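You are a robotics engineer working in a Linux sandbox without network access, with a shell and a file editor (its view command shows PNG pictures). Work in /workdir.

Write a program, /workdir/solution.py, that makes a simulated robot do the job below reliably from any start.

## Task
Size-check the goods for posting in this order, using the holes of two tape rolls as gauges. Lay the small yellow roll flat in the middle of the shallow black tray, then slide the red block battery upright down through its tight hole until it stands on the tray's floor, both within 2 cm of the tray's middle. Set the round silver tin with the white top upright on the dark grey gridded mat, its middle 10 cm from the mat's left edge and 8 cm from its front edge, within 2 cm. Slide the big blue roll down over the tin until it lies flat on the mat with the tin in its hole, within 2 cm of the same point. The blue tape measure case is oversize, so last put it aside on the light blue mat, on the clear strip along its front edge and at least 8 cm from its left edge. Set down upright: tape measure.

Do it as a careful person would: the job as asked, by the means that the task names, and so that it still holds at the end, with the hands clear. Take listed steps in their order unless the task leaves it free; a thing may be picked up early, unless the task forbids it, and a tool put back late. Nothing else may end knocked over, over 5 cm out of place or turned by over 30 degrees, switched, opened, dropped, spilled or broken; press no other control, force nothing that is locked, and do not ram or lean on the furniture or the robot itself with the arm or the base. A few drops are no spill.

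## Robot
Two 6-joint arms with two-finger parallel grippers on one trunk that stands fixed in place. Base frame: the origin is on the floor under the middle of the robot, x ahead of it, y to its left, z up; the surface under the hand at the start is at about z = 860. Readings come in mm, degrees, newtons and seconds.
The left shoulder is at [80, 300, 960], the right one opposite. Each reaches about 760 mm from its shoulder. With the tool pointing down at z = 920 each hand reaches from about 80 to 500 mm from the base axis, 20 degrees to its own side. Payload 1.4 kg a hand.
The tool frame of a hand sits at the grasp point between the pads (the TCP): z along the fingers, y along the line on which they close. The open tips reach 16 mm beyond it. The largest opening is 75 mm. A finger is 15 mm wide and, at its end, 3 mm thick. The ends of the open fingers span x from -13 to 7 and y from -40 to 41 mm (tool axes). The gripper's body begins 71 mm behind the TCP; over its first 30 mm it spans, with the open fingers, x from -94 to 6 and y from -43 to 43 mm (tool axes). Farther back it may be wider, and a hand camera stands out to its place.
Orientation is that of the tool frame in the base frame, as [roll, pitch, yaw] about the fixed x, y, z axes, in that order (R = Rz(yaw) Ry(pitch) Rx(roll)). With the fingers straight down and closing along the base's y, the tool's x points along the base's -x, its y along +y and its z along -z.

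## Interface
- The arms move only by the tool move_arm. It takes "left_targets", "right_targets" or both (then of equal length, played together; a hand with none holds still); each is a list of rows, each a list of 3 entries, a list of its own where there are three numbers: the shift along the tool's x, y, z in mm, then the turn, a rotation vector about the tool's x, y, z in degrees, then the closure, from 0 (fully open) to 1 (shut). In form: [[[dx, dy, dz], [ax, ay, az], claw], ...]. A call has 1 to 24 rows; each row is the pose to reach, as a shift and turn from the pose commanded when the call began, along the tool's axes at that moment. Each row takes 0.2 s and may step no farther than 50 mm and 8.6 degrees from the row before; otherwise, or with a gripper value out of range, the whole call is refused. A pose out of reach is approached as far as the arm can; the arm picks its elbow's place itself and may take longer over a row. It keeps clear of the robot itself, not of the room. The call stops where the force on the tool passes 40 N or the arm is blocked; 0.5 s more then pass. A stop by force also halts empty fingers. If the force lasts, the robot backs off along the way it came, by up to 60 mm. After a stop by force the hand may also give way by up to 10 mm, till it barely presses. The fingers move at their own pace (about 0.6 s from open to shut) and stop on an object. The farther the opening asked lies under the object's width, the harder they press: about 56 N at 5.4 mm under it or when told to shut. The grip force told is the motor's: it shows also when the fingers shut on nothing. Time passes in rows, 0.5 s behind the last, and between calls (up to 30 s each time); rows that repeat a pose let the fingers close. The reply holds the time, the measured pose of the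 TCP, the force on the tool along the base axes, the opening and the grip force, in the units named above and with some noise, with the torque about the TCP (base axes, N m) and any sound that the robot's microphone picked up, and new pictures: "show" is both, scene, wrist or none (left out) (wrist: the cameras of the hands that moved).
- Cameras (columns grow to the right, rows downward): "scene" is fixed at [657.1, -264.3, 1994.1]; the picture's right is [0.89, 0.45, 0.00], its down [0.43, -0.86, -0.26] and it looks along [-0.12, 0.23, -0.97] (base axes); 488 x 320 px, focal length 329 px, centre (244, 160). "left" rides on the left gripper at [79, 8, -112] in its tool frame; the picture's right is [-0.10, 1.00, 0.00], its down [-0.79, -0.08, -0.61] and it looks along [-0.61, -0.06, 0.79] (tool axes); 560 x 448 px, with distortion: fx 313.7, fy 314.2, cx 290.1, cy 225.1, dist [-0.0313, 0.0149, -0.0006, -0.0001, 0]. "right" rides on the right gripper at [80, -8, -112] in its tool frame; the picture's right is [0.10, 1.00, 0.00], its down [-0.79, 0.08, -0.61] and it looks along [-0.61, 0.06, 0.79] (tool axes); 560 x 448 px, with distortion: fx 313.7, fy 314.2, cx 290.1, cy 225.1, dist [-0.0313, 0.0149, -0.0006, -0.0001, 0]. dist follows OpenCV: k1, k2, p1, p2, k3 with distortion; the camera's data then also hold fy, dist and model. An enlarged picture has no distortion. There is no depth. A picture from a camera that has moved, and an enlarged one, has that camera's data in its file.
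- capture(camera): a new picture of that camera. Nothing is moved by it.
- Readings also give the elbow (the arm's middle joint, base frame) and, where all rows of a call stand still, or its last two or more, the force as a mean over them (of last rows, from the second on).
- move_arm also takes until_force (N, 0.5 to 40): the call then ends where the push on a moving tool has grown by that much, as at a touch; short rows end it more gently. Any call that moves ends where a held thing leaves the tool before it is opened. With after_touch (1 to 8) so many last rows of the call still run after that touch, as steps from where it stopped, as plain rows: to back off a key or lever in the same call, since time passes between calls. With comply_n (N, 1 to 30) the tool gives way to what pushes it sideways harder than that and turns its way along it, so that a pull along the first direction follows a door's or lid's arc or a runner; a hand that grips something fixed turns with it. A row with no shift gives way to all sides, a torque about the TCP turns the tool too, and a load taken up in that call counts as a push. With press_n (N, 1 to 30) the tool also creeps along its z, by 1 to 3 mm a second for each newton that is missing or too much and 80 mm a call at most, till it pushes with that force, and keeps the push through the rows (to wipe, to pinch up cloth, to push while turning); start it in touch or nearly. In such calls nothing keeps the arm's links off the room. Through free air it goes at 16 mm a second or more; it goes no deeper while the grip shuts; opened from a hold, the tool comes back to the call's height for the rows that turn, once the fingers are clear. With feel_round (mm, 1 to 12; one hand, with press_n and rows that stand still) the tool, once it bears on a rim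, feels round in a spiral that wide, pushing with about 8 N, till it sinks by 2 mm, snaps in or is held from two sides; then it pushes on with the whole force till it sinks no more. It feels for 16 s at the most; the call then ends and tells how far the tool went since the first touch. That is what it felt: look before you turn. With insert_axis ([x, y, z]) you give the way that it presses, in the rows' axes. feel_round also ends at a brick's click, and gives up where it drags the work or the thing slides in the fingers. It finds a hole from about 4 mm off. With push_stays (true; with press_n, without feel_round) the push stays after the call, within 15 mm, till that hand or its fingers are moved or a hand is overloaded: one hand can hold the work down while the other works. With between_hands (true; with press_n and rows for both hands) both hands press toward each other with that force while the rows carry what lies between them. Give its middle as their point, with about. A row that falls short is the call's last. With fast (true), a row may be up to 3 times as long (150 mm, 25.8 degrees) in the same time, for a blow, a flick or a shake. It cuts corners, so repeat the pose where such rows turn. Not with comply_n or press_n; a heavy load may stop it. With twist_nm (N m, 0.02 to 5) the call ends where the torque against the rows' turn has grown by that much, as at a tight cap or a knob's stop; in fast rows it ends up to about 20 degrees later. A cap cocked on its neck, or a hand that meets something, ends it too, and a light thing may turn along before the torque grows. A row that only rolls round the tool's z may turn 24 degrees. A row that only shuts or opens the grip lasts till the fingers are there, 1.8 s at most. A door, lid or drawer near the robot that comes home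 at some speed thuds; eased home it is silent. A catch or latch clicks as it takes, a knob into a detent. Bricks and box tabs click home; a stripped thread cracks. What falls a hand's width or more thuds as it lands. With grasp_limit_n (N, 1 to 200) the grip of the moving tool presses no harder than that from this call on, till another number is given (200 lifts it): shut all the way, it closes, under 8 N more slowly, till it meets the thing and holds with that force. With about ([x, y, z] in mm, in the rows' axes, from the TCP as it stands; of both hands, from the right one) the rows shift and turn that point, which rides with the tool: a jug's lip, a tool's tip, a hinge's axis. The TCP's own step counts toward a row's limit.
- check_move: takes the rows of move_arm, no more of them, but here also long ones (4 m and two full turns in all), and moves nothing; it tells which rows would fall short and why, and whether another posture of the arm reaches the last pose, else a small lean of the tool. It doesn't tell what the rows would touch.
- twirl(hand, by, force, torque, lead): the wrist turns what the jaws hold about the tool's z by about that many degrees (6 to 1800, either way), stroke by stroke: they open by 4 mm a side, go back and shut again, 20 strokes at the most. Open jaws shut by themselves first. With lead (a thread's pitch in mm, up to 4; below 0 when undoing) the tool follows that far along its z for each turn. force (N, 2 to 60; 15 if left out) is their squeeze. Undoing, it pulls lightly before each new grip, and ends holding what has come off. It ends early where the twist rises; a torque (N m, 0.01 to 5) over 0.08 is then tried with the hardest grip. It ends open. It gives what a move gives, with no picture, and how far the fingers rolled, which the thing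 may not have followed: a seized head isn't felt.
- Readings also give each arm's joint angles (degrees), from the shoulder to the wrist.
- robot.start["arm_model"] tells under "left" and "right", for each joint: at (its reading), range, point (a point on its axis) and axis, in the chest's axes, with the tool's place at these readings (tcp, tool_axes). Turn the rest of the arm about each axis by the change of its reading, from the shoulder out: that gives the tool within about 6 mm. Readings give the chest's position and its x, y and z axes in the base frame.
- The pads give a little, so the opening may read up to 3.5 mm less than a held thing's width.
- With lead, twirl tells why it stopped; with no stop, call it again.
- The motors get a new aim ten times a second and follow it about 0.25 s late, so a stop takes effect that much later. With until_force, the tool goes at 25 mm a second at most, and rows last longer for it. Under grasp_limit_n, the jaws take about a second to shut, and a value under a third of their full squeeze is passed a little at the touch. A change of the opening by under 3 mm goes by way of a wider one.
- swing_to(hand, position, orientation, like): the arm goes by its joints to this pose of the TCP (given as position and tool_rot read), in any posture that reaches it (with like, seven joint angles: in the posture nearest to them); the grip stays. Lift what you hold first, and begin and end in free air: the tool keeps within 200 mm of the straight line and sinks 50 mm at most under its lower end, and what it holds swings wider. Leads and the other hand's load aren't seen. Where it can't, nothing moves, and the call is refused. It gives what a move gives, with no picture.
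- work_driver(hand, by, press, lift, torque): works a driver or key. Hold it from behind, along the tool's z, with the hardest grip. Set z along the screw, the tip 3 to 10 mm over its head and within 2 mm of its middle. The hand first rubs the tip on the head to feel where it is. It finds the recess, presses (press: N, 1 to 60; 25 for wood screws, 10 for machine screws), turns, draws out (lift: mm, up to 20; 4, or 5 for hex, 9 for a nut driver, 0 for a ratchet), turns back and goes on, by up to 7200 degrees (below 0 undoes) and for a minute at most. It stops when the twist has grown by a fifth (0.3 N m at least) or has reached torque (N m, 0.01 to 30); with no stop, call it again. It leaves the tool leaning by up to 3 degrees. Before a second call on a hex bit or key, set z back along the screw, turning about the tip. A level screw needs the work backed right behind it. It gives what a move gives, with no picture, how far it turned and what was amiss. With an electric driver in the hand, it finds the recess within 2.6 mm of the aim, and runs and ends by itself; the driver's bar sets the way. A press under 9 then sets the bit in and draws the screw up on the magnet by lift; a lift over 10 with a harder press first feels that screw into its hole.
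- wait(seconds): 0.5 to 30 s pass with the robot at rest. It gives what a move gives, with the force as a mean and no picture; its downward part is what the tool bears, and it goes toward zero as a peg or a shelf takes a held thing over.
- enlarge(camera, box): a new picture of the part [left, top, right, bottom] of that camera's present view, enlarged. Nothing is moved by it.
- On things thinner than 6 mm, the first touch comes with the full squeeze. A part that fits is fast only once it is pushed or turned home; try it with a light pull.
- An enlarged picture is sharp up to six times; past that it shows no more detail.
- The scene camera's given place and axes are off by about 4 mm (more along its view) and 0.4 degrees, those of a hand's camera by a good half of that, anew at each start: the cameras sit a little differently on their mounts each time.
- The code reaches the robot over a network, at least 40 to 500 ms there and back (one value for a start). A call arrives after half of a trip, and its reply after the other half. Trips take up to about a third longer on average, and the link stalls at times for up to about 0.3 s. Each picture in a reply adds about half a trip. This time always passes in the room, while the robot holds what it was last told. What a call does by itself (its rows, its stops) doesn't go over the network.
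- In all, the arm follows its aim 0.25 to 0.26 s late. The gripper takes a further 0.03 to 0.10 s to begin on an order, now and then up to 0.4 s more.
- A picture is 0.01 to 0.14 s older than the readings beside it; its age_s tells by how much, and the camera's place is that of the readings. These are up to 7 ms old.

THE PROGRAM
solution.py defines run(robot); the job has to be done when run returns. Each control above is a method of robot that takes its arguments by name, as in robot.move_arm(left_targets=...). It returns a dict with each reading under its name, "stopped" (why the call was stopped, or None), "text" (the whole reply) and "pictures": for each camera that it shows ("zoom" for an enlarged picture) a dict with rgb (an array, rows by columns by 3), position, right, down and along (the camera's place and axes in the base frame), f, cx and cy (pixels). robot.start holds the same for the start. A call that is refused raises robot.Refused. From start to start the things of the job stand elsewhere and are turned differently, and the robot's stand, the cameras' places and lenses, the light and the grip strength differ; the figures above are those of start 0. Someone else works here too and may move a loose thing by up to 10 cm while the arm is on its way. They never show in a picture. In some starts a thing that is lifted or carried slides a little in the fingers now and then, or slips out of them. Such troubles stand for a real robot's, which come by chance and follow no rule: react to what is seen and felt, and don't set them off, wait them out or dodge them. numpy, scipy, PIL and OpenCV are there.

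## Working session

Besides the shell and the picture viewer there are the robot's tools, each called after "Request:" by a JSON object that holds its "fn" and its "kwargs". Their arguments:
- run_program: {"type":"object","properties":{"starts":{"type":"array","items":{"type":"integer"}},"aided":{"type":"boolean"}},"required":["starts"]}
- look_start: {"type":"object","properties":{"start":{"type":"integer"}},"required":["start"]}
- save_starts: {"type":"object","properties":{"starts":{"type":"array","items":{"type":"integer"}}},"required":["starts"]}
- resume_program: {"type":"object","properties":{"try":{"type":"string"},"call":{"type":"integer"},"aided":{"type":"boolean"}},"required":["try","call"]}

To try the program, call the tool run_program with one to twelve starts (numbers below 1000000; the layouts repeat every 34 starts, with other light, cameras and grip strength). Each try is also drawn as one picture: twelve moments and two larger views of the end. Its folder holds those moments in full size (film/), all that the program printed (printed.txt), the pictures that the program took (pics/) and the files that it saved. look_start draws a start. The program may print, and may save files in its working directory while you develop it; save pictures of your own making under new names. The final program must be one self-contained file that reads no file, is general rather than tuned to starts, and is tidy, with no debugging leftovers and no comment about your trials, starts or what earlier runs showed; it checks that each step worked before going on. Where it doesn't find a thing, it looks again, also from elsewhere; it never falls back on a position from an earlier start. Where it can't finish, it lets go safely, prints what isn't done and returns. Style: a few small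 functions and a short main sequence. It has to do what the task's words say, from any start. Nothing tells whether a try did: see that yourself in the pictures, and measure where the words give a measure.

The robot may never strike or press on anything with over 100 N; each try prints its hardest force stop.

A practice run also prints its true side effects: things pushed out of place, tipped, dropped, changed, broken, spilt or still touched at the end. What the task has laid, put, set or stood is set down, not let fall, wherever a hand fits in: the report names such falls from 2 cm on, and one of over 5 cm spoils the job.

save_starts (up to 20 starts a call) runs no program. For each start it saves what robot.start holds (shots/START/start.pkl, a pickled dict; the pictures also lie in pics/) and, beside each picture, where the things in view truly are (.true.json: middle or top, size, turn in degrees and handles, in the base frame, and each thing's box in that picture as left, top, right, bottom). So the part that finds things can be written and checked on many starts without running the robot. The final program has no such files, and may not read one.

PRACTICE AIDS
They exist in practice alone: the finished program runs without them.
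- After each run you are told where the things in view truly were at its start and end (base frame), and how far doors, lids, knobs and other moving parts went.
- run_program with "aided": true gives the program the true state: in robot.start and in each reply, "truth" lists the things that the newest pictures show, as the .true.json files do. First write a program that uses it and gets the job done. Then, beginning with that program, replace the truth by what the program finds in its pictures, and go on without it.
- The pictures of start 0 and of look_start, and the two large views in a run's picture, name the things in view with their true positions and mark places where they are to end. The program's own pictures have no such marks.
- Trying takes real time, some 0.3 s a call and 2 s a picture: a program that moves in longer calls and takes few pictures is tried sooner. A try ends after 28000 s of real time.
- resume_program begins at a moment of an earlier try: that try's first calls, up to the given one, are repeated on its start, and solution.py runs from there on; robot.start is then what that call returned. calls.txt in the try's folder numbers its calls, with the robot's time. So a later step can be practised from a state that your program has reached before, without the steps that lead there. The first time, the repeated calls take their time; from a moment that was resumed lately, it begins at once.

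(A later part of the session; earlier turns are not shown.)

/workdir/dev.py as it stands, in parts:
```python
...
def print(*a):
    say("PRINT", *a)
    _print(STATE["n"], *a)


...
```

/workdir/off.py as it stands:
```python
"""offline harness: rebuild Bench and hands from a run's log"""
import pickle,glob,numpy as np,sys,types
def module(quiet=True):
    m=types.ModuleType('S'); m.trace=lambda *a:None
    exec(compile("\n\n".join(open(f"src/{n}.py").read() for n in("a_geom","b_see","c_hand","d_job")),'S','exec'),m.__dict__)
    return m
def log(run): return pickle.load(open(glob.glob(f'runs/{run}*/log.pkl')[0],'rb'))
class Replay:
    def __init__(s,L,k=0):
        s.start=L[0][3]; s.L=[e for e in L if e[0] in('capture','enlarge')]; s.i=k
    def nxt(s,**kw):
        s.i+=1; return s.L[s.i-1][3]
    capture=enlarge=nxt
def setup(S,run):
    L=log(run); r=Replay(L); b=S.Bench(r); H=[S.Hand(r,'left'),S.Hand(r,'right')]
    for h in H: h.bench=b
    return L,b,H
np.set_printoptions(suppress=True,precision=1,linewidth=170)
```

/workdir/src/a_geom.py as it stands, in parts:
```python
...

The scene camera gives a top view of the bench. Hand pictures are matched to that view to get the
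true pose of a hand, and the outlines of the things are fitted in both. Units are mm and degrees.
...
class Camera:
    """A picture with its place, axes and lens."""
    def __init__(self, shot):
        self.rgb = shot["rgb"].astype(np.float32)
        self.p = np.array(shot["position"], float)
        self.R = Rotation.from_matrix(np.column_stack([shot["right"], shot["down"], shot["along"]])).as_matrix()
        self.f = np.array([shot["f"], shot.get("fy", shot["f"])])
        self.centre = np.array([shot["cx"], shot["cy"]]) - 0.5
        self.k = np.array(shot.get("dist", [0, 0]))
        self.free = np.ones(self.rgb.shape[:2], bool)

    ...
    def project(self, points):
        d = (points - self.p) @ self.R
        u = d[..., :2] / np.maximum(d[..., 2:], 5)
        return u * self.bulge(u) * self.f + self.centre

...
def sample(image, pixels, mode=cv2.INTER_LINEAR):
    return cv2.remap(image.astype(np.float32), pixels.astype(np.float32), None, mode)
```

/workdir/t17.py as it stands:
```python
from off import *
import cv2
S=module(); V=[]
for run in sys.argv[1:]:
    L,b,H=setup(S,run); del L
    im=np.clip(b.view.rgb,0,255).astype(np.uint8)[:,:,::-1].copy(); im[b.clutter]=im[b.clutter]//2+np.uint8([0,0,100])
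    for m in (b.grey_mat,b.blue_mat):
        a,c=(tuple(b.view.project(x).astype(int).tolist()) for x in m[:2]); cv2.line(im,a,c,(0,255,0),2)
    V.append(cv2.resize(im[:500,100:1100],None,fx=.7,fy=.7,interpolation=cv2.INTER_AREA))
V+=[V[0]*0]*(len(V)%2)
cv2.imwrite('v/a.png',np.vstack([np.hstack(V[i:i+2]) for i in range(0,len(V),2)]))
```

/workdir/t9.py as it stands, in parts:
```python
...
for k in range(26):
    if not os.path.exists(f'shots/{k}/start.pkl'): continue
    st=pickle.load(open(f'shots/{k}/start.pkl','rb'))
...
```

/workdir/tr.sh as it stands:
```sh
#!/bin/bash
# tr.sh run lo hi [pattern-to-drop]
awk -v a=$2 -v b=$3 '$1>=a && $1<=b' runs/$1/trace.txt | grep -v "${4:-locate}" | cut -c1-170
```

```bash
cd /workdir; python3 t17.py 013_start19 013_start20 013_start21 013_start15; ls shots/19 shots/19/pics; cat shots/19/pics/*scene*.true.json | head -c 3000
```

```text
shots/19:
pics
start.pkl

shots/19/pics:
000_left.json
000_left.png
000_left.true.json
000_right.json
000_right.png
000_right.true.json
000_scene.json
000_scene.png
000_scene.true.json
{"time_s": 0.0, "things": [{"name": "insulating tape", "centre": [472.0, -138.0, 869.0], "size": [62.0, 62.0, 19.0], "yaw": 5.0, "tilt": 0, "foot_top_z": [860.0, 879.0], "box": [213, 135, 228, 151]}, {"name": "antistatic tray", "top": [480.0, -10.0, 863.0], "size": [142.0, 102.0], "yaw": -90.0}, {"name": "block battery", "centre": [396.0, -200.0, 884.0], "size": [26.0, 18.0, 48.0], "yaw": 145.0, "tilt": 0, "foot_top_z": [860.0, 908.0], "box": [197, 124, 204, 134]}, {"name": "alcohol pad tin", "centre": [461.0, 289.0, 871.0], "size": [60.0, 58.0, 23.0], "yaw": -6.0, "tilt": 0, "foot_top_z": [860.0, 883.0]}, {"name": "gridded bench mat", "centre": [794.0, 63.0, 861.0], "size": [600.0, 450.0, 2.0], "yaw": -90.0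, "tilt": 0, "foot_top_z": [860.0, 862.0], "box": [204, 134, 381, 286]}, {"name": "masking tape", "centre": [483.0, 160.0, 872.0], "size": [112.0, 112.0, 25.0], "yaw": 89.0, "tilt": 0, "foot_top_z": [860.0, 885.0], "box": [278, 112, 306, 141]}, {"name": "tape measure", "centre": [467.0, -394.0, 893.0], "size": [72.0, 32.0, 67.0], "yaw": 143.0, "tilt": 1, "foot_top_z": [860.0, 927.0], "box": [149, 149, 163, 169]}, {"name": "blue mat front", "top": [627.0, -25.0, 864.0], "size": [250.0, 52.0], "yaw": -90.0}, {"name": "fine screwdriver", "centre": [571.0, -376.0, 865.0], "size": [108.0, 10.0, 10.0], "yaw": 92.0, "tilt": 0, "foot_top_z": [860.0, 870.0], "box": [156, 179, 181, 188]}, {"name": "fine screwdriver", "centre": [588.0, -380.0, 865.0], "size": [108.0, 10.0, 10.0], "yaw": 90.0, "tilt": 0, "foot_top_z": [860.0, 870.0], "box": [156, 183, 183, 192]}, {"name": "fine screwdriver", "centre": [605.0, -384.0, 865.0], "size": [108.0, 10.0, 10.0], "yaw": 88.0, "tilt": 0, "foot_top_z": [860.0, 870.0], "box": [156, 188, 183, 196]}, {"name": "solder reel", "centre": [642.0, -405.0, 873.0], "size": [54.0, 79.0, 26.0], "yaw": -90.0, "tilt": 0, "foot_top_z": [860.0, 886.0], "box": [158, 197, 174, 212]}, {"name": "green test board", "centre": [685.0, -335.0, 865.0], "size": [50.0, 36.0, 10.0], "yaw": -86.0, "tilt": 0, "foot_top_z": [860.0, 870.0], "box": [179, 202, 193, 211]}, {"name": "antistatic tray", "centre": [480.0, -10.0, 871.0], "size": [150.0, 110.0, 22.0], "yaw": -90.0, "tilt": 0, "foot_top_z": [860.0, 882.0], "box": [230, 119, 273, 154]}, {"name": "four-port controller board", "centre": [676.0, 76.0, 882.0], "size": [103.0, 65.0, 37.0], "yaw": -90.0, "tilt": 0, "foot_top_z": [864.0, 901.0], "box": [272, 167, 300, 184]}, {"name": "iron cord", "centre": [697.0, -524.0, 867.0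], "corners": [[846.0, -450.0, 884.0], [846.0, -450.0, 884.0], [588.0, -527.0, 862.0], [611.0, -588.0, 879.0]], "top_z": 895.0, "box": [115, 197, 141, 223]}]}
```

View /workdir/v/a.png

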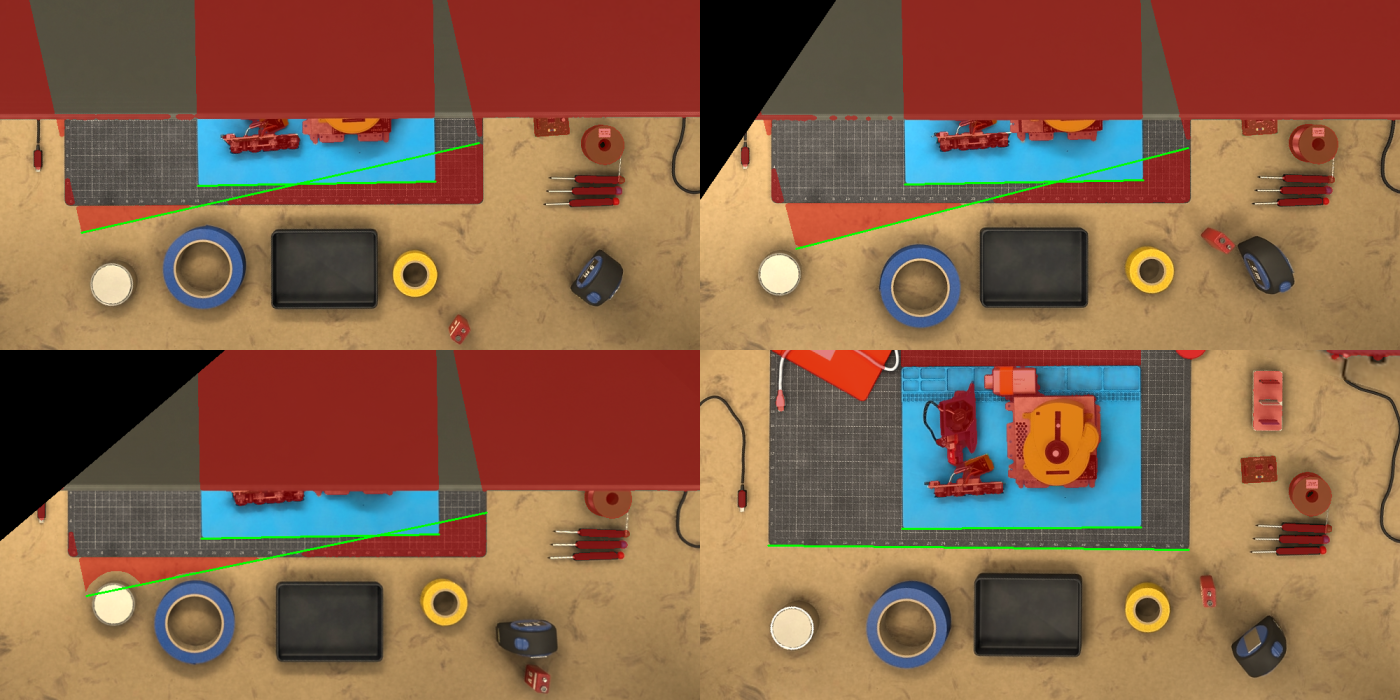

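```bash
cd /workdir; python3 - <<'P'
import cv2,glob,numpy as np,json
V=[]
for s in range(26):
    f=f'shots/{s}/pics/000_scene.png'
    im=cv2.imread(f)
    if im is None: continue
    j=json.load(open(f[:-4]+'.json'))
    print(s,im.shape[:2],np.round(j['position']),round(j['f']))
    im=cv2.resize(im,(350,230),interpolation=cv2.INTER_AREA); cv2.putText(im,str(s),(5,25),0,.8,(0,255,0),2); V.append(im)
V+=[V[0]*0]*(-len(V)%4)
cv2.imwrite('v/a.png',np.vstack([np.hstack(V[i:i+4]) for i in range(0,len(V),4)]))
P
```

```text
0 (320, 488) [ 657. -264. 1994.] 329
1 (320, 488) [ 631. -350. 2262.] 440
2 (320, 488) [ 572. -234. 1945.] 314
3 (320, 488) [ 274. -149. 1958.] 417
4 (320, 488) [ 469. -366. 1982.] 319
5 (320, 488) [ 520. -293. 1968.] 318
6 (320, 488) [ 605.  116. 1982.] 399
7 (320, 488) [ 654.  -85. 2019.] 413
8 (320, 488) [ 277.  -29. 1910.] 390
9 (320, 488) [ 549.   -3. 1940.] 260
11 (320, 488) [ 622.  -88. 1991.] 295
12 (320, 488) [ 589. -246. 1941.] 342
14 (320, 488) [ 658. -167. 1964.] 420
15 (320, 488) [ 956. -163. 1931.] 310
16 (320, 488) [ 508.  316. 2279.] 440
17 (320, 488) [ 607. -319. 1948.] 326
18 (320, 488) [ 603.  274. 2349.] 440
19 (320, 488) [ 727. -104. 1995.] 284
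20 (320, 488) [ 730.  222. 1973.] 384
21 (320, 488) [ 735.  118. 1955.] 406
22 (320, 488) [ 398. -298. 1910.] 379
23 (320, 488) [ 617. -328. 2002.] 323
24 (320, 488) [ 492. -325. 1947.] 308
25 (320, 488) [ 624.  272. 1982.] 368[ WARN:0@0.114] global loadsave.cpp:275 findDecoder imread_('shots/10/pics/000_scene.png'): can't open/read file: check file path/integrity
[ WARN:0@0.132] global loadsave.cpp:275 findDecoder imread_('shots/13/pics/000_scene.png'): can't open/read file: check file path/integrity
```

View /workdir/v/a.png

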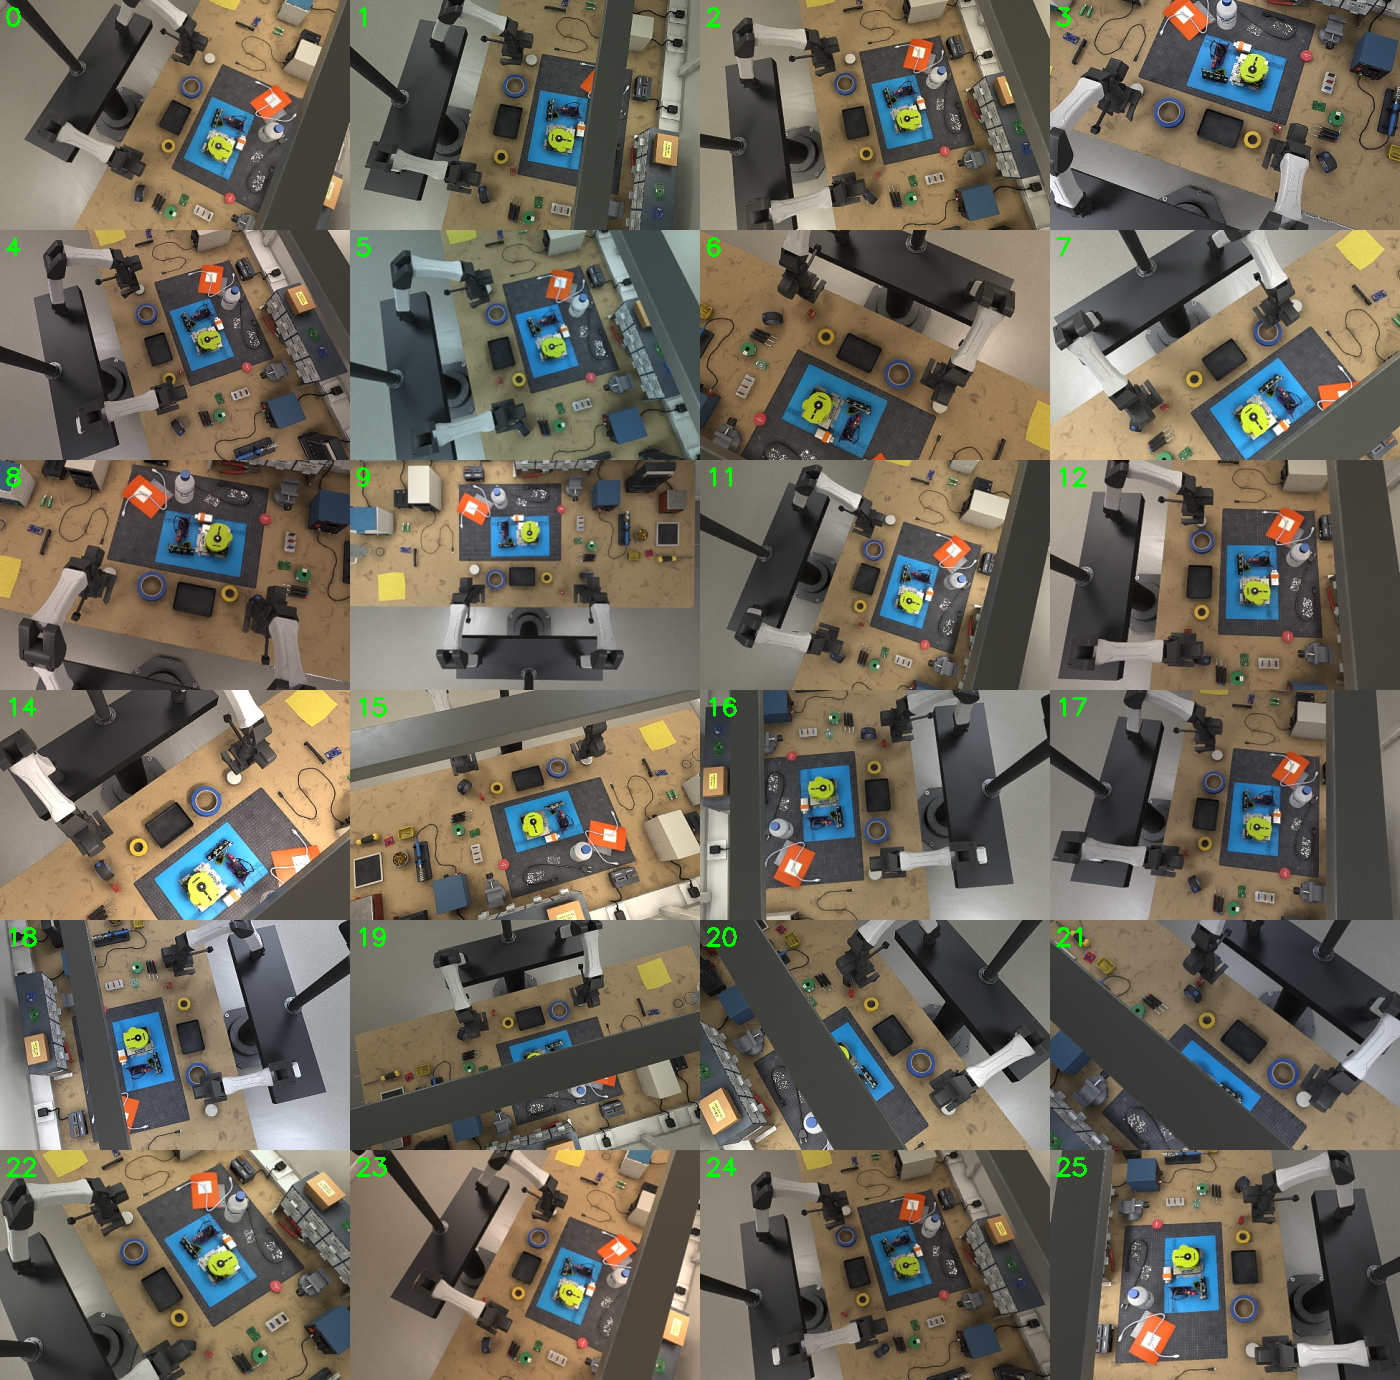

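Request:
{"fn": "save_starts", "kwargs": {"starts": [34,35,36,37,38,39,40,41,42,43,45,46,48,49,50,51,52,53,54,55]}}

```text
shots/34: start.pkl, pics/000_scene.true.json, pics/000_right.true.json, pics/000_left.true.json
shots/35: start.pkl, pics/000_scene.true.json, pics/000_right.true.json, pics/000_left.true.json
shots/36: start.pkl, pics/000_scene.true.json, pics/000_right.true.json, pics/000_left.true.json
shots/37: start.pkl, pics/000_scene.true.json, pics/000_right.true.json, pics/000_left.true.json
shots/38: start.pkl, pics/000_scene.true.json, pics/000_right.true.json, pics/000_left.true.json
shots/39: start.pkl, pics/000_scene.true.json, pics/000_right.true.json, pics/000_left.true.json
shots/40: start.pkl, pics/000_scene.true.json, pics/000_right.true.json, pics/000_left.true.json
shots/41: start.pkl, pics/000_scene.true.json, pics/000_right.true.json, pics/000_left.true.json
shots/42: start.pkl, pics/000_scene.true.json, pics/000_right.true.json, pics/000_left.true.json
shots/43: start.pkl, pics/000_scene.true.json, pics/000_right.true.json, pics/000_left.true.json
shots/45: start.pkl, pics/000_scene.true.json, pics/000_right.true.json, pics/000_left.true.json
shots/46: start.pkl, pics/000_scene.true.json, pics/000_right.true.json, pics/000_left.true.json
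shots/48: start.pkl, pics/000_scene.true.json, pics/000_right.true.json, pics/000_left.true.json
shots/49: start.pkl, pics/000_scene.true.json, pics/000_right.true.json, pics/000_left.true.json
shots/50: start.pkl, pics/000_scene.true.json, pics/000_right.true.json, pics/000_left.true.json
shots/51: start.pkl, pics/000_scene.true.json, pics/000_right.true.json, pics/000_left.true.json
shots/52: start.pkl, pics/000_scene.true.json, pics/000_right.true.json, pics/000_left.true.json
shots/53: start.pkl, pics/000_scene.true.json, pics/000_right.true.json, pics/000_left.true.json
shots/54: start.pkl, pics/000_scene.true.json, pics/000_right.true.json, pics/000_left.true.json
shots/55: start.pkl, pics/000_scene.true.json, pics/000_right.true.json, pics/000_left.true.json
```

Request:
{"fn": "save_starts", "kwargs": {"starts": [56,57,58,59,68,69,70,71,72,73,74,75,76,77,79,80,82,83,84,85]}}

```text
shots/56: start.pkl, pics/000_scene.true.json, pics/000_right.true.json, pics/000_left.true.json
shots/57: start.pkl, pics/000_scene.true.json, pics/000_right.true.json, pics/000_left.true.json
shots/58: start.pkl, pics/000_scene.true.json, pics/000_right.true.json, pics/000_left.true.json
shots/59: start.pkl, pics/000_scene.true.json, pics/000_right.true.json, pics/000_left.true.json
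shots/68: start.pkl, pics/000_scene.true.json, pics/000_right.true.json, pics/000_left.true.json
shots/69: start.pkl, pics/000_scene.true.json, pics/000_right.true.json, pics/000_left.true.json
shots/70: start.pkl, pics/000_scene.true.json, pics/000_right.true.json, pics/000_left.true.json
shots/71: start.pkl, pics/000_scene.true.json, pics/000_right.true.json, pics/000_left.true.json
shots/72: start.pkl, pics/000_scene.true.json, pics/000_right.true.json, pics/000_left.true.json
shots/73: start.pkl, pics/000_scene.true.json, pics/000_right.true.json, pics/000_left.true.json
shots/74: start.pkl, pics/000_scene.true.json, pics/000_right.true.json, pics/000_left.true.json
shots/75: start.pkl, pics/000_scene.true.json, pics/000_right.true.json, pics/000_left.true.json
shots/76: start.pkl, pics/000_scene.true.json, pics/000_right.true.json, pics/000_left.true.json
shots/77: start.pkl, pics/000_scene.true.json, pics/000_right.true.json, pics/000_left.true.json
shots/79: start.pkl, pics/000_scene.true.json, pics/000_right.true.json, pics/000_left.true.json
shots/80: start.pkl, pics/000_scene.true.json, pics/000_right.true.json, pics/000_left.true.json
shots/82: start.pkl, pics/000_scene.true.json, pics/000_right.true.json, pics/000_left.true.json
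shots/83: start.pkl, pics/000_scene.true.json, pics/000_right.true.json, pics/000_left.true.json
shots/84: start.pkl, pics/000_scene.true.json, pics/000_right.true.json, pics/000_left.true.json
shots/85: start.pkl, pics/000_scene.true.json, pics/000_right.true.json, pics/000_left.true.json
```

Request:
{"fn": "save_starts", "kwargs": {"starts": [86,87,88,89,90,91,92,93,102,103,104,105,106,107,108,109,110,111,113,114]}}

```text
shots/86: start.pkl, pics/000_scene.true.json, pics/000_right.true.json, pics/000_left.true.json
shots/87: start.pkl, pics/000_scene.true.json, pics/000_right.true.json, pics/000_left.true.json
shots/88: start.pkl, pics/000_scene.true.json, pics/000_right.true.json, pics/000_left.true.json
shots/89: start.pkl, pics/000_scene.true.json, pics/000_right.true.json, pics/000_left.true.json
shots/90: start.pkl, pics/000_scene.true.json, pics/000_right.true.json, pics/000_left.true.json
shots/91: start.pkl, pics/000_scene.true.json, pics/000_right.true.json, pics/000_left.true.json
shots/92: start.pkl, pics/000_scene.true.json, pics/000_right.true.json, pics/000_left.true.json
shots/93: start.pkl, pics/000_scene.true.json, pics/000_right.true.json, pics/000_left.true.json
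shots/102: start.pkl, pics/000_scene.true.json, pics/000_right.true.json, pics/000_left.true.json
shots/103: start.pkl, pics/000_scene.true.json, pics/000_right.true.json, pics/000_left.true.json
shots/104: start.pkl, pics/000_scene.true.json, pics/000_right.true.json, pics/000_left.true.json
shots/105: start.pkl, pics/000_scene.true.json, pics/000_right.true.json, pics/000_left.true.json
shots/106: start.pkl, pics/000_scene.true.json, pics/000_right.true.json, pics/000_left.true.json
shots/107: start.pkl, pics/000_scene.true.json, pics/000_right.true.json, pics/000_left.true.json
shots/108: start.pkl, pics/000_scene.true.json, pics/000_right.true.json, pics/000_left.true.json
shots/109: start.pkl, pics/000_scene.true.json, pics/000_right.true.json, pics/000_left.true.json
shots/110: start.pkl, pics/000_scene.true.json, pics/000_right.true.json, pics/000_left.true.json
shots/111: start.pkl, pics/000_scene.true.json, pics/000_right.true.json, pics/000_left.true.json
shots/113: start.pkl, pics/000_scene.true.json, pics/000_right.true.json, pics/000_left.true.json
shots/114: start.pkl, pics/000_scene.true.json, pics/000_right.true.json, pics/000_left.true.json
```

```bash
cd /workdir; cat > t21.py <<'P'
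import cv2,glob,numpy as np,json,sys
from off import *
S=module()
starts=sorted(int(s.split('/')[1]) for s in glob.glob('shots/*') if glob.glob(s+'/start.pkl'))
rows=[]
for s in starts:
    st=pickle.load(open(f'shots/{s}/start.pkl','rb'))
    c=S.Camera(st['pictures']['scene'])
    T=json.load(open(f'shots/{s}/pics/000_scene.true.json'))['things']
    g=[t for t in T if t['name']=='gridded bench mat']
    rows.append((s,c,g[0]['centre'] if g else None))
rows.sort(key=lambda r:r[1].p[0]-(r[2][0] if r[2] else 800))
print([(s,int(c.p[0]-g[0]),int(c.p[2])) for s,c,g in rows if g], [s for s,c,g in rows if not g])
V=[]
for s,c,g in rows[-24:]:
    x,y=np.meshgrid(np.arange(900,250,-3.),np.arange(560,-620,-3.4),indexing='ij')
    im=S.sample(c.rgb,c.project(np.dstack([x,y,0*x+860]))).astype(np.uint8)[:,:,::-1].copy()
    u,v=int((560-g[1]-200)/3.4),int((900-g[0]+145)/3)
    cv2.circle(im,(u,v),18,(0,255,0),1)
    cv2.putText(im,str(s),(5,25),0,.8,(0,255,0),2); V.append(im)
cv2.imwrite('v/a.png',np.vstack([np.hstack(V[i:i+4]) for i in range(0,len(V),4)]))
P
python3 t21.py
```

```text
[(42, -634, 2239), (110, -571, 2261), (3, -519, 1958), (8, -517, 1910), (82, -515, 2271), (76, -491, 2285), (48, -443, 2246), (37, -415, 1989), (111, -409, 1881), (22, -396, 1910), (89, -394, 1934), (51, -375, 1959), (69, -373, 1900), (52, -353, 2343), (4, -324, 1982), (93, -319, 2036), (79, -317, 1914), (49, -314, 1995), (105, -310, 2012), (24, -302, 1946), (80, -298, 1931), (9, -294, 1940), (57, -294, 2034), (16, -286, 2279), (102, -275, 2319), (5, -273, 1968), (2, -271, 1945), (34, -270, 1997), (43, -259, 1947), (36, -246, 1973), (85, -241, 1983), (83, -241, 1953), (87, -230, 1954), (103, -226, 1939), (11, -222, 1991), (25, -220, 1981), (108, -218, 2264), (12, -205, 1941), (107, -202, 1978), (104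, -198, 2260), (90, -192, 1908), (18, -191, 2348), (92, -191, 1943), (6, -188, 1982), (0, -186, 1994), (17, -186, 1948), (23, -177, 2002), (58, -167, 2334), (1, -162, 2262), (86, -161, 1958), (73, -158, 2004), (113, -155, 1994), (59, -148, 1993), (7, -140, 2018), (56, -139, 1926), (14, -135, 1963), (77, -134, 1944), (68, -131, 2014), (114, -130, 1972), (70, -113, 1946), (50, -111, 1902), (91, -110, 2032), (74, -106, 1963), (39, -100, 1972), (38, -73, 2020), (19, -66, 1995), (72, -66, 2001), (45, -66, 1983), (20, -64, 1972), (106, -62, 2021), (54, -61, 2251), (21, -59, 1954), (71, -59, 2010), (53, -56, 1925), (75, -51, 2017), (46, -50, 1964), (84, -35, 2260), (88, -35, 2258), (40, -18, 2309), (55, 130, 1889), (109, 146, 1974), (41, 160, 1965), (15, 162, 1931), (35, 176, 1886)] []
```

View /workdir/v/a.png

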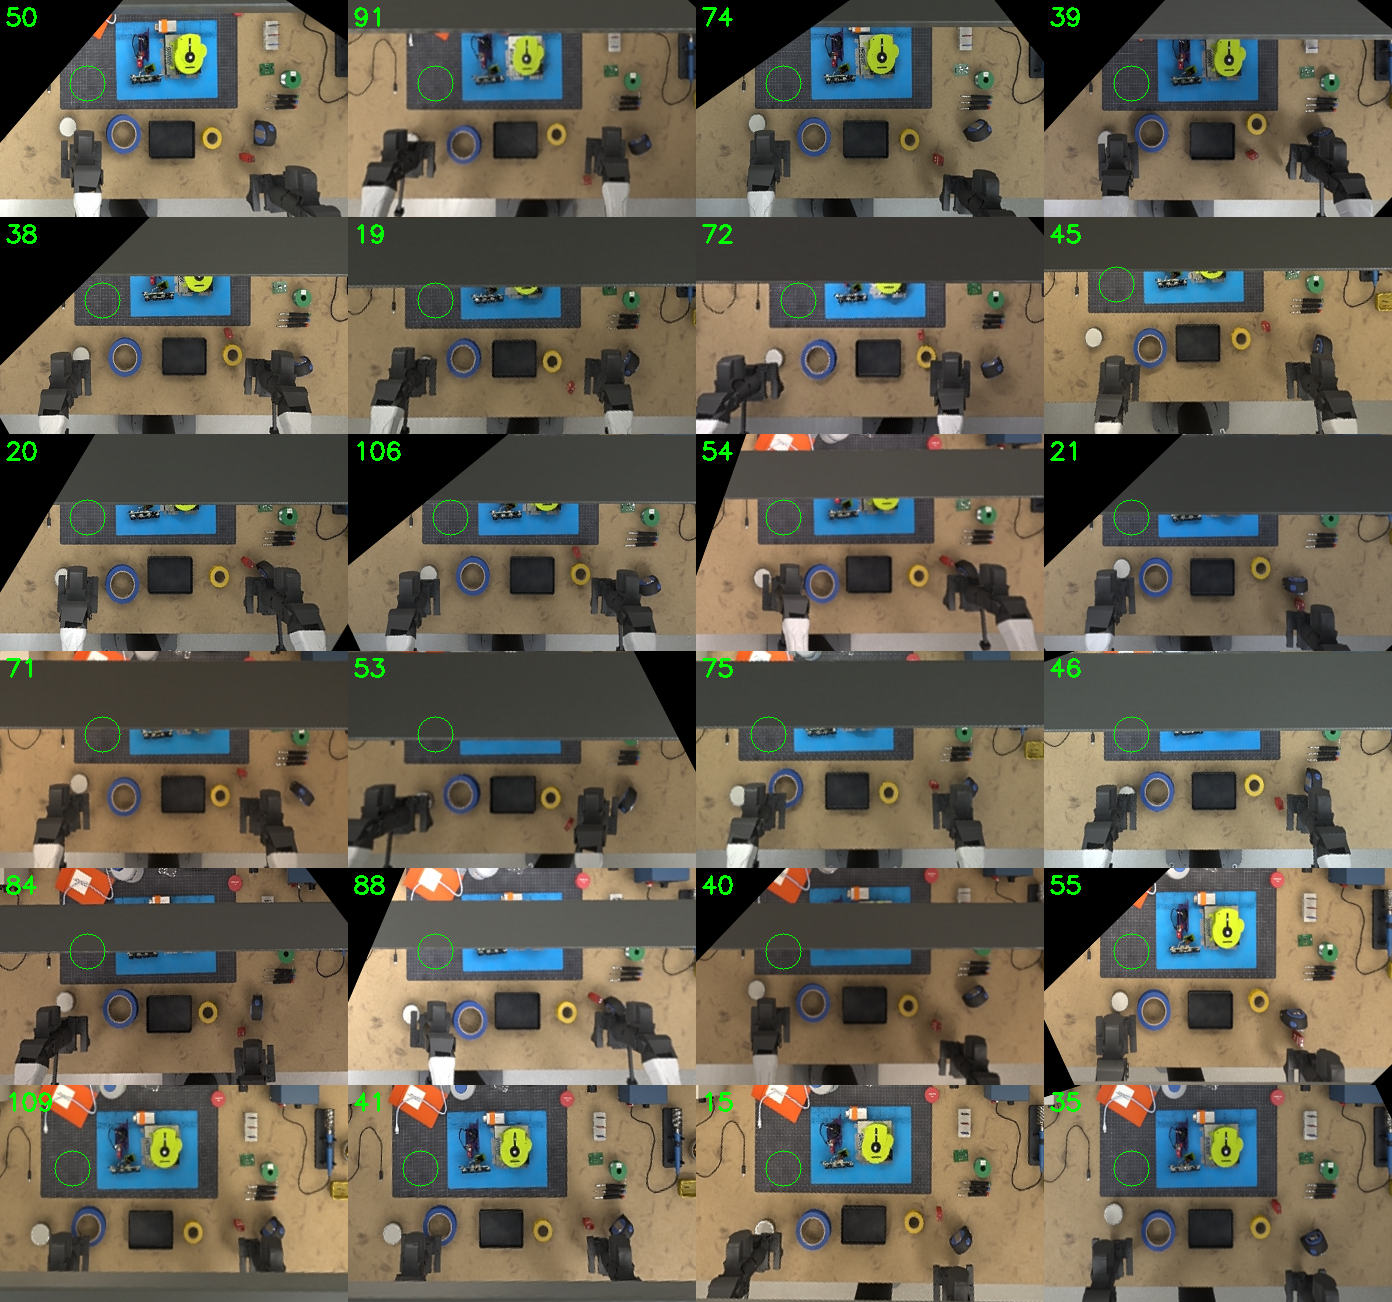

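```bash
cd /workdir
./tr.sh 013_start12 160 215; echo; ./tr.sh 013_start15 170 250
```

```text
 160 find blue roll 1.00 [636.4 265.3 862. ] -4 map-true [-10.6   2.3   0. ] yaw -78.0 tilt 0
 160 plan tape measure [(100.0, 'r', 60, -7), (105.0, 'r', 55, -7), (112.0, 'r', 50, -7)]
 162     at [ 481.4 -333.9  970.8] [-6.7 34.8] err [ 2.6 -0.1  0.3] [0.3 0.1 0.2] F [-0.8, 0.9, 1.7] w 74.5 J3 92
 163 look right fix shift [-16.4   2.2   7.3] twist [ 1.5 -2.6  1.5]
 163 find tape measure 0.64 [ 498.1 -333.7  860. ] 167 map-true [-10.9   2.3   0. ] yaw -8.0 tilt 1
 164     at [ 485.6 -335.5  947.3] [-7.  59.6] err [-3.1 -0.6 -3.2] [ 0.2  0.4 -0.1] F [4.6, -1.0, 0.9] w 74.5 J3 126
 165     at [ 486.1 -334.3  947.4] [-7.  59.7] err [-2.6  0.6 -3.1] [-0.1  0.3 -0.1] F [-3.7, -0.3, -0.4] w 74.5 J3 126
 166 look right fix shift [-19.5   1.8  10.2] twist [ 1.2 -2.6  1.8]
 166 find tape measure 0.59 [ 495.7 -332.1  860. ] -3 map-true [-13.3   3.9   0. ] yaw -8.0 tilt 1
 167     at [ 490.  -334.8  947.9] [-7.  60.5] err [1.2 0.2 1.4] [-0.2 -0.5 -0.1] F [-2.3, -0.3, 0.4] w 74.5 J3 126
 168     at [ 489.8 -334.5  907.2] [-7.  60.2] err [1.  0.5 1.2] [-0.1 -0.2 -0.1] F [3.3, -1.2, 2.2] w 74.5 J3 130
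 170 look right fix shift [-19.5   2.8  10.2] twist [ 1.4 -2.6  1.8]
 170   load foot [ 496.8 -334.7  861.1] map-true [-12.2   2.3   1.1] tilt 0
 170 hold [37.9  0.  28.7] up [-49.7   0.  -28.5] width 31.7
 171     at [ 480.4 -333.7  910.7] [-7.1 56.8] err [ -9.4   0.  -16.4] [ 0.3  3.4 -0.1] F [0.5, 1.0, -5.4] w 31.7 J3 129
 172     at [ 489.5 -332.8  929.7] [-6.7 60.3] err [-0.3  0.9  2.6] [-0.1 -0.1  0.3] F [3.6, -0.9, -3.4] w 31.4 J3 128
 172 travel bulge 0 foot height 23
 173     at [ 624.3 -139.2  943.2] [64.6 61. ] err [ 8.6 -6.5 14.1] [-0.7 -3.2 -1.1] F [-6.7, -0.4, -0.5] w 31.4 J3 52
 174 look right fix shift [-17.    1.2   3.3] twist [2.4 0.5 0. ]
 174   load foot [ 632.5 -138.9  889.3] map-true [-8.5  6.1 26.3] tilt 8
 175     at [ 625.3 -134.8  934. ] [65.4 61.5] err [ 9.7 -2.1 10.9] [-0.2 -3.3 -0.2] F [0.0, -1.3, 1.8] w 31.4 J3 54
 176     at [ 624.8 -134.6  933.5] [65.4 61.6] err [ 9.2 -1.9 10.4] [ 0.1 -3.2 -0.2] F [-2.0, -2.7, 3.1] w 31.4 J3 55
 177     at [ 624.4 -134.   933.6] [65.6 61.7] err [ 8.8 -1.3 10.5] [ 0.3 -2.9 -0. ] F [6.6, -3.4, 5.1] w 31.4 J3 54
 177 PRINT the right hand is held up
 178 travel bulge 0 foot height 26
 179     at [ 490.5 -316.7  921.5] [-1.6 60.1] err [ 1.  18.6 -3.6] [2.5 0.  3.1] F [4.9, 1.5, 3.2] w 31.4 J3 132
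 180 look right fix shift [-18.8   4.8  10.9] twist [ 0.9 -2.8  1.3]
 180   load foot [ 497.4 -309.7  882.6] map-true [-5.6  3.3 22.6] tilt 5
 181     at [ 496.2 -332.8  928.1] [-4.  62.1] err [6.6 2.5 9. ] [ 0.6 -1.9  0.7] F [-2.2, 1.6, 4.0] w 31.4 J3 129
 182     at [ 496.2 -334.6  927.7] [-4.6 62.4] err [6.6 0.7 8.6] [-0.  -2.2  0.1] F [0.0, 1.1, 6.6] w 31.4 J3 129
 183     at [ 496.1 -334.8  927.5] [-4.7 62.6] err [6.5 0.5 8.4] [-0.1 -2.4  0. ] F [-3.2, 1.6, 6.5] w 31.4 J3 129
 183 PRINT the right hand is held up
 184 travel bulge 0 foot height 21
 185     at [ 496.  -335.8  928.9] [-5.  61.5] err [ 6.4 -0.5  3.8] [-0.1 -1.3 -0.3] F [1.5, 1.1, 0.2] w 31.4 J3 128
 186 look right fix shift [-18.5   5.1  11. ] twist [ 1.  -2.9  1.6]
 186   load foot [ 503.5 -336.   882. ] map-true [-5.5  1.  22. ] tilt 2
 187     at [ 496.3 -335.8  928.1] [-5.2 62.3] err [ 6.7 -0.5  9. ] [-0.  -2.1 -0.5] F [3.0, 0.8, 6.3] w 31.4 J3 129
 188     at [ 495.8 -336.1  927.3] [-4.9 62.8] err [ 6.2 -0.8  8.2] [-0.1 -2.6 -0.2] F [1.0, 2.1, 5.9] w 31.4 J3 129
 188 PRINT the right hand is held up
 189 travel bulge 0 foot height 21
 190     at [ 495.  -337.3  928.8] [-4.9 61.9] err [ 5.4 -2.   3.7] [-0.1 -1.7 -0.2] F [2.3, 1.8, -0.9] w 31.4 J3 128
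 191 look right fix shift [-18.9   5.1  11.2] twist [ 1.1 -2.9  1.7]
 191   load foot [ 501.9 -338.   882. ] map-true [-6.1  1.  22. ] tilt 1
 192     at [ 494.6 -337.1  928.1] [-4.6 62.3] err [ 5.1 -1.8  9. ] [-0.5 -2.1  0.1] F [-1.0, 1.3, 7.7] w 31.4 J3 129
 193     at [ 494.6 -336.7  927.8] [-4.6 62.5] err [ 5.1 -1.4  8.7] [-0.5 -2.3  0.1] F [0.5, -0.2, 7.8] w 31.4 J3 129
 193 PRINT the right hand is held up
 195     at [ 497.7 -337.4  927.5] [-4.7 63.7] err [ 3.  -0.6  2.7] [-0.2 -1.  -0.1] F [-0.5, 0.6, 8.8] w 31.4 J3 130
 196     at [ 499.2 -338.1  927.6] [-4.8 64.4] err [ 1.5 -0.7  3.1] [-0.1 -0.7 -0.1] F [-2.5, 0.8, 10.5] w 31.4 J3 130
 197     at [ 501.7 -338.4  927.2] [-4.7 65.5] err [ 2.5 -0.3  2.6] [-0.1 -1.1  0. ] F [-1.8, 0.2, 9.5] w 31.4 J3 130
 198     at [ 500.4 -338.5  927.8] [-4.9 65. ] err [ 5.7 -1.7  3.6] [-0.4 -2.3 -0.3] F [1.4, -0.3, 0.4] w 31.4 J3 130
 199     at [ 502.1 -338.5  927.4] [-4.9 65.8] err [1.7 0.  2.6] [-0.1 -0.8  0. ] F [-0.9, -0.5, 9.1] w 31.4 J3 131
 200 down 79.6 5.0
 202     at [ 498.3 -339.4  978.6] [-5.3 64.5] err [-3.5 -0.3 -8.6] [-0.5  1.6 -0.2] F [0.3, -1.7, -1.7] w 59.7 J3 124
 203     at [ 396.4 -299.5 1001.1] [-0.2  8.8] err [-3.6  0.5  1.1] [ 0.2  1.2 -0.2] F [-4.3, -0.5, -2.7] w 59.7 J3 74
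 204     at [ 147.9 -602.2 1000.5] [-72.7  10.4] err [-2.1 -2.2  0.5] [-0.4  0.1 -0.6] F [0.5, -1.3, 0.2] w 59.7 J3 85
 213 find tape measure 0.77 [ 502.3 -341.2  860. ] -4 map-true [-13.7   0.8   0. ] yaw -5.0 tilt 1
 213 plan tape measure [(98.0, 'r', 60, -4), (103.0, 'r', 55, -4), (111.0, 'r', 50, -4)]
 215     at [ 484.9 -337.1  965.2] [-3.2 34.9] err [-0.5  3.  -5.3] [0.2 0.1 0.5] F [1.9, -0.7, 1.6] w 75.0 J3 91

 170 find blue roll 1.00 [655.4 263.3 862. ] 11 map-true [10.4 -2.7  0. ] yaw 19.0 tilt 0
 170 plan tape measure [(89.0, 'r', 60, -51), (90.0, 'r', 55, -51), (97.0, 'r', 50, -51)]
 172     at [ 439.  -319.6  969.9] [-51.1  34.9] err [ 1.3  2.4 -0.6] [-0.   0.1  0.3] F [-4.0, -0.3, -2.2] w 74.5 J3 102
 173 look right fix shift [ 1.2  0.9 -1.4] twist [ 1.1  0.9 -1.6]
 173 find tape measure 0.67 [ 449.4 -335.1  860. ] -50 map-true [ 4.4 -1.1  0. ] yaw -51.0 tilt 1
 174     at [ 445.4 -328.7  951.5] [-51.4  60. ] err [1.3 1.1 1. ] [ 0.3 -0.3  0. ] F [4.1, 1.9, -0.7] w 74.5 J3 124
 175 look right fix shift [ 1.9 -0.3 -4. ] twist [ 1.2  0.7 -2.3]
 175 find tape measure 0.63 [ 445.9 -333.5  860. ] 125 map-true [0.9 0.5 0. ] yaw -51.0 tilt 1
 176     at [ 444.6 -329.2  947.7] [-51.4  60.3] err [0.6 0.5 1.2] [-0.2 -0.3 -0. ] F [4.8, 1.7, -0.8] w 74.5 J3 125
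 177     at [ 443.3 -330.2  903. ] [-51.5  59.8] err [-0.7 -0.5 -3. ] [-0.   0.4 -0.1] F [0.3, 0.9, 2.0] w 74.5 J3 130
 179 look right fix shift [ 2.4  1.5 -3.6] twist [ 0.9  0.6 -2.4]
 179   load foot [ 447.8 -334.2  856.5] map-true [ 2.8 -0.2 -3.5] tilt 0
 179 hold [32.8  0.  28.2] up [-49.5   0.  -28.8] width 31.8
 180     at [ 435.7 -328.1  910.6] [-50.5  57.9] err [ -8.1   0.6 -11.9] [0.1 2.8 0.6] F [0.1, 0.4, -5.2] w 31.8 J3 129
 181     at [ 446.6 -328.5  927.8] [-51.3  60.3] err [2.8 0.2 5.3] [ 0.  -0.7 -0.2] F [0.1, -1.2, -4.5] w 31.8 J3 127
 182     at [ 446.3 -328.6  927.1] [-51.3  60.1] err [2.5 0.1 4.6] [ 0.1 -0.6 -0.1] F [1.5, 0.2, 0.2] w 31.7 J3 127
 182 travel bulge 0 foot height 25
 184     at [ 643.5 -176.2  937.9] [59.5 56.3] err [ 10.2 -37.   13.4] [-4.8 -1.4 -6. ] F [-9.1, -6.7, 3.9] w 31.6 J3 56
 185 look right fix shift [  7.1 -11.5  -4.2] twist [ 0.7  1.2 -0.2]
 185   load foot [ 651.9 -185.5  894.4] map-true [11.9  5.5 33.4] tilt 22
 186     at [ 642.6 -121.3  938.1] [68.1 63.8] err [ 9.2 17.9 19.6] [ 2.1 -5.   2.9] F [3.6, -3.2, 5.6] w 31.4 J3 61
 187     at [ 641.6 -122.7  937.6] [68.1 64. ] err [ 8.2 16.5 19.1] [ 2.1 -5.4  2.9] F [3.8, -1.0, 5.1] w 31.4 J3 62
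 188     at [ 641.4 -126.9  935.2] [67.5 63.7] err [ 8.  12.3 16.7] [ 2.  -5.   2.3] F [3.3, 1.5, 8.1] w 31.4 J3 63
 188 PRINT the right hand is held up
 189 travel bulge 0 foot height 63
 190     at [ 632.1 -132.   938.2] [65.9 60.2] err [ -9.   -5.2 -26.3] [-1.6  5.  -1.7] F [-11.6, -0.3, -1.0] w 31.4 J3 59
 191     at [ 632.3 -131.8  939.7] [66.2 60.1] err [ -8.8  -5.  -24.8] [-1.6  5.1 -1.4] F [-1.3, -0.4, -1.7] w 31.4 J3 58
 192     at [ 637.6 -128.7  947.7] [66.8 61.8] err [ -3.5  -1.9 -16.8] [-0.9  2.8 -0.7] F [-10.5, 1.0, -6.4] w 31.4 J3 58
 193     at [ 641.5 -126.9  960. ] [67.6 63.5] err [ 0.4 -0.1 -4.5] [0.1 0.7 0.1] F [-10.5, 0.7, -5.8] w 31.4 J3 56
 195     at [ 447.3 -330.2  935.5] [-3.7 62.4] err [ 6.8  4.3 15. ] [ 0.5 -2.7  1.5] F [-0.4, 0.1, 1.1] w 31.4 J3 146
 196 look right fix shift [ 2.4 -0.9 -5.9] twist [ 0.7  1.3 -1.4]
 196   load foot [ 452.3 -320.4  891.7] map-true [21.3 -1.4 33.7] tilt 25
 197     at [ 451.7 -331.   933.1] [-4.2 64.5] err [11.2  3.5 18.6] [-0.  -4.7  1. ] F [-3.2, 2.1, 2.7] w 31.4 J3 147
 198     at [ 451.3 -332.1  932.3] [-4.2 64.3] err [10.8  2.4 17.8] [ 0.1 -4.5  1. ] F [-3.0, 2.2, 3.2] w 31.4 J3 147
 199     at [ 452.1 -332.8  931.8] [-4.5 63.5] err [11.6  1.7 17.3] [ 0.2 -3.7  0.6] F [-2.6, 2.1, 5.6] w 31.4 J3 146
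 199 PRINT the right hand is held up
 200 travel bulge 0 foot height 30
 201     at [ 448.2 -337.3  932.2] [-5.8 62.8] err [ 7.7 -2.8 11.7] [-0.5 -3.  -0.6] F [3.0, 0.9, 3.7] w 31.4 J3 146
 202 look right fix shift [ 3.   2.  -4.4] twist [ 0.2  0.9 -1.2]
 202   load foot [ 459.2 -335.2  891.7] map-true [20.2 -2.2 33.7] tilt 24
 203     at [ 450.6 -336.   932.4] [-5.4 63.9] err [10.1 -1.5 17.9] [-0.7 -4.1 -0.2] F [-3.3, 2.2, 10.3] w 31.4 J3 146
 204     at [ 453.  -337.2  932. ] [-5.6 64.6] err [12.5 -2.7 17.5] [-0.7 -4.8 -0.4] F [-4.4, 2.3, 10.0] w 31.4 J3 146
 204 PRINT the right hand is held up
 205 travel bulge 0 foot height 30
 206     at [ 451.6 -338.   933.2] [-5.3 63.6] err [11.1 -3.5 12.7] [-0.5 -3.8 -0.1] F [2.3, 2.4, 2.9] w 31.4 J3 146
 207 look right fix shift [ 3.   1.5 -4. ] twist [ 0.2  0.8 -1.3]
 207   load foot [ 462.3 -339.6  891.6] map-true [20.3 -2.6 33.6] tilt 24
 208     at [ 451.5 -338.3  932.3] [-5.6 64.5] err [11.  -3.9 17.7] [-0.7 -4.6 -0.4] F [-3.4, -0.6, 12.0] w 31.4 J3 147
 209     at [ 453.7 -336.9  932.1] [-5.6 65. ] err [13.2 -2.5 17.5] [-0.8 -5.1 -0.4] F [-3.7, -0.1, 10.7] w 31.4 J3 147
 209 PRINT the right hand is held up
 211     at [ 457.8 -337.7  932.7] [-5.8 67.2] err [ 4.1 -0.9  3.6] [-0.2 -2.2 -0.1] F [-4.7, 0.9, 10.0] w 31.4 J3 148
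 212     at [ 461.7 -337.2  932.3] [-5.8 69. ] err [3.9 0.5 2.6] [-0.1 -1.8 -0. ] F [-3.8, -1.8, 10.2] w 31.4 J3 149
 213     at [ 459.3 -338.8  933.5] [-5.9 67.2] err [ 5.6 -2.   4.2] [-0.1 -2.2 -0.2] F [1.4, 0.8, 1.3] w 31.4 J3 147
 214     at [ 461.5 -338.7  932.7] [-5.8 68.6] err [2.2 0.1 2.2] [-0.2 -1.4  0.1] F [-3.1, 0.3, 8.7] w 31.4 J3 148
 215     at [ 457.5 -337.3  933.8] [-5.8 66.9] err [ 3.8 -0.5  4.1] [-0.2 -1.9 -0.1] F [2.1, -0.9, 0.2] w 31.4 J3 147
 216 down 81.7 5.0
 218     at [ 453.1 -338.7  984.2] [-6.  65.7] err [-6.   0.  -8.4] [-0.   1.7  0.1] F [1.5, 0.0, -1.6] w 59.2 J3 139
 219     at [ 451.3 -338.7  998.6] [-6.  65.1] err [-1.8  0.  -1.6] [ 0.1  0.6 -0. ] F [-0.2, 0.1, -2.6] w 59.2 J3 136
 220     at [ 396.2 -300.7  999.4] [0.1 9.1] err [-3.8 -0.7 -0.6] [0.  0.9 0.1] F [-4.2, -1.0, -2.9] w 59.2 J3 82
 221     at [ 148.2 -597.3 1001.3] [-71.7   9.7] err [-1.8  2.7  1.3] [0.3 0.2 0.3] F [2.5, -6.4, 4.3] w 59.2 J3 89
 231 find tape measure 0.78 [ 449.6 -340.4  860. ] -5 map-true [ 2.6 -2.4  0. ] yaw -5.0 tilt 1
 231 plan tape measure [(90.0, 'r', 60, -5), (93.0, 'r', 55, -5), (98.0, 'r', 50, -5)]
 233     at [ 432.9 -338.1  972.7] [-5. 35.] err [0.3 0.7 2.2] [ 0.1 -0.   0.3] F [3.6, -0.2, 0.9] w 74.4 J3 111
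 234 look right fix shift [ 0.5 -0.6 -2.2] twist [ 0.4  1.3 -0.8]
 234 find tape measure 0.61 [ 450.9 -339.6  860. ] -5 map-true [ 3.9 -1.6  0. ] yaw -5.0 tilt 1
 235     at [ 443.1 -339.2  951.5] [-5.2 59.9] err [0.4 0.5 1. ] [0.1 0.1 0. ] F [3.8, -1.2, -0.8] w 74.4 J3 141
 236 look right fix shift [ 1.4 -1.1 -6. ] twist [ 0.7  1.3 -1.2]
 236 find tape measure 0.53 [ 448.  -337.1  860. ] -1 map-true [1.  0.9 0. ] yaw -5.0 tilt 1
 237     at [ 441.2 -340.6  903.7] [-5.4 59.7] err [-1.4 -0.9 -2.3] [-0.2  0.3 -0.2] F [0.3, 0.1, 1.8] w 74.4 J3 148
 239 look right fix shift [ 1.8  0.8 -5.3] twist [ 0.5  1.3 -1.3]
 239   load foot [ 448.2 -339.1  857.3] map-true [ 1.2 -1.1 -2.7] tilt 1
 239 hold [33.4  0.  28.9] up [-49.5   0.  -28.8] width 31.7
 240     at [ 430.9 -337.   906.9] [-5.1 56.2] err [-10.6   1.5 -16.5] [0.5 3.7 0. ] F [0.0, 0.3, -6.2] w 31.7 J3 146
 241     at [ 437.3 -337.2  919.3] [-5.  58.6] err [-4.2  1.3 -4.1] [0.2 1.3 0.1] F [-4.1, 0.4, -4.5] w 31.7 J3 145
 242     at [ 441.3 -338.7  924.4] [-5.1 60.1] err [-0.2 -0.2  1. ] [ 0.1 -0.2 -0. ] F [-2.6, 0.7, -2.3] w 31.7 J3 145
 242 travel bulge 0 foot height 22
 243 STOP stopped in row 18 (right hand): the held thing left the tool; the commanded pose is now the measured one | ['clock: 365.0', 'stopped in row 18 (right hand): the
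 243 PRINT the right arm was stopped: stopped in row 18 (right hand): the held thing left the tool; the commanded pose is now the measured one
 245     at [ 592.1 -221.8  987.2] [42.1 63.2] err [-1.4  0.4  0.6] [ 0.2  0.2 -0.1] F [-0.1, 1.1, -2.1] w 0.0 J3 94
 246     at [ 399. -300. 1002.] [ 0.1 10.2] err [-1. -0.  2.] [-0.  -0.2  0.1] F [-1.9, 1.4, -0.7] w 0.0 J3 82
 247     at [ 147.4 -599.7 1000. ] [-72.2  10.3] err [-2.6  0.3 -0. ] [-0.3 -0.3 -0.2] F [2.0, -4.8, 3.1] w 0.0 J3 89
```

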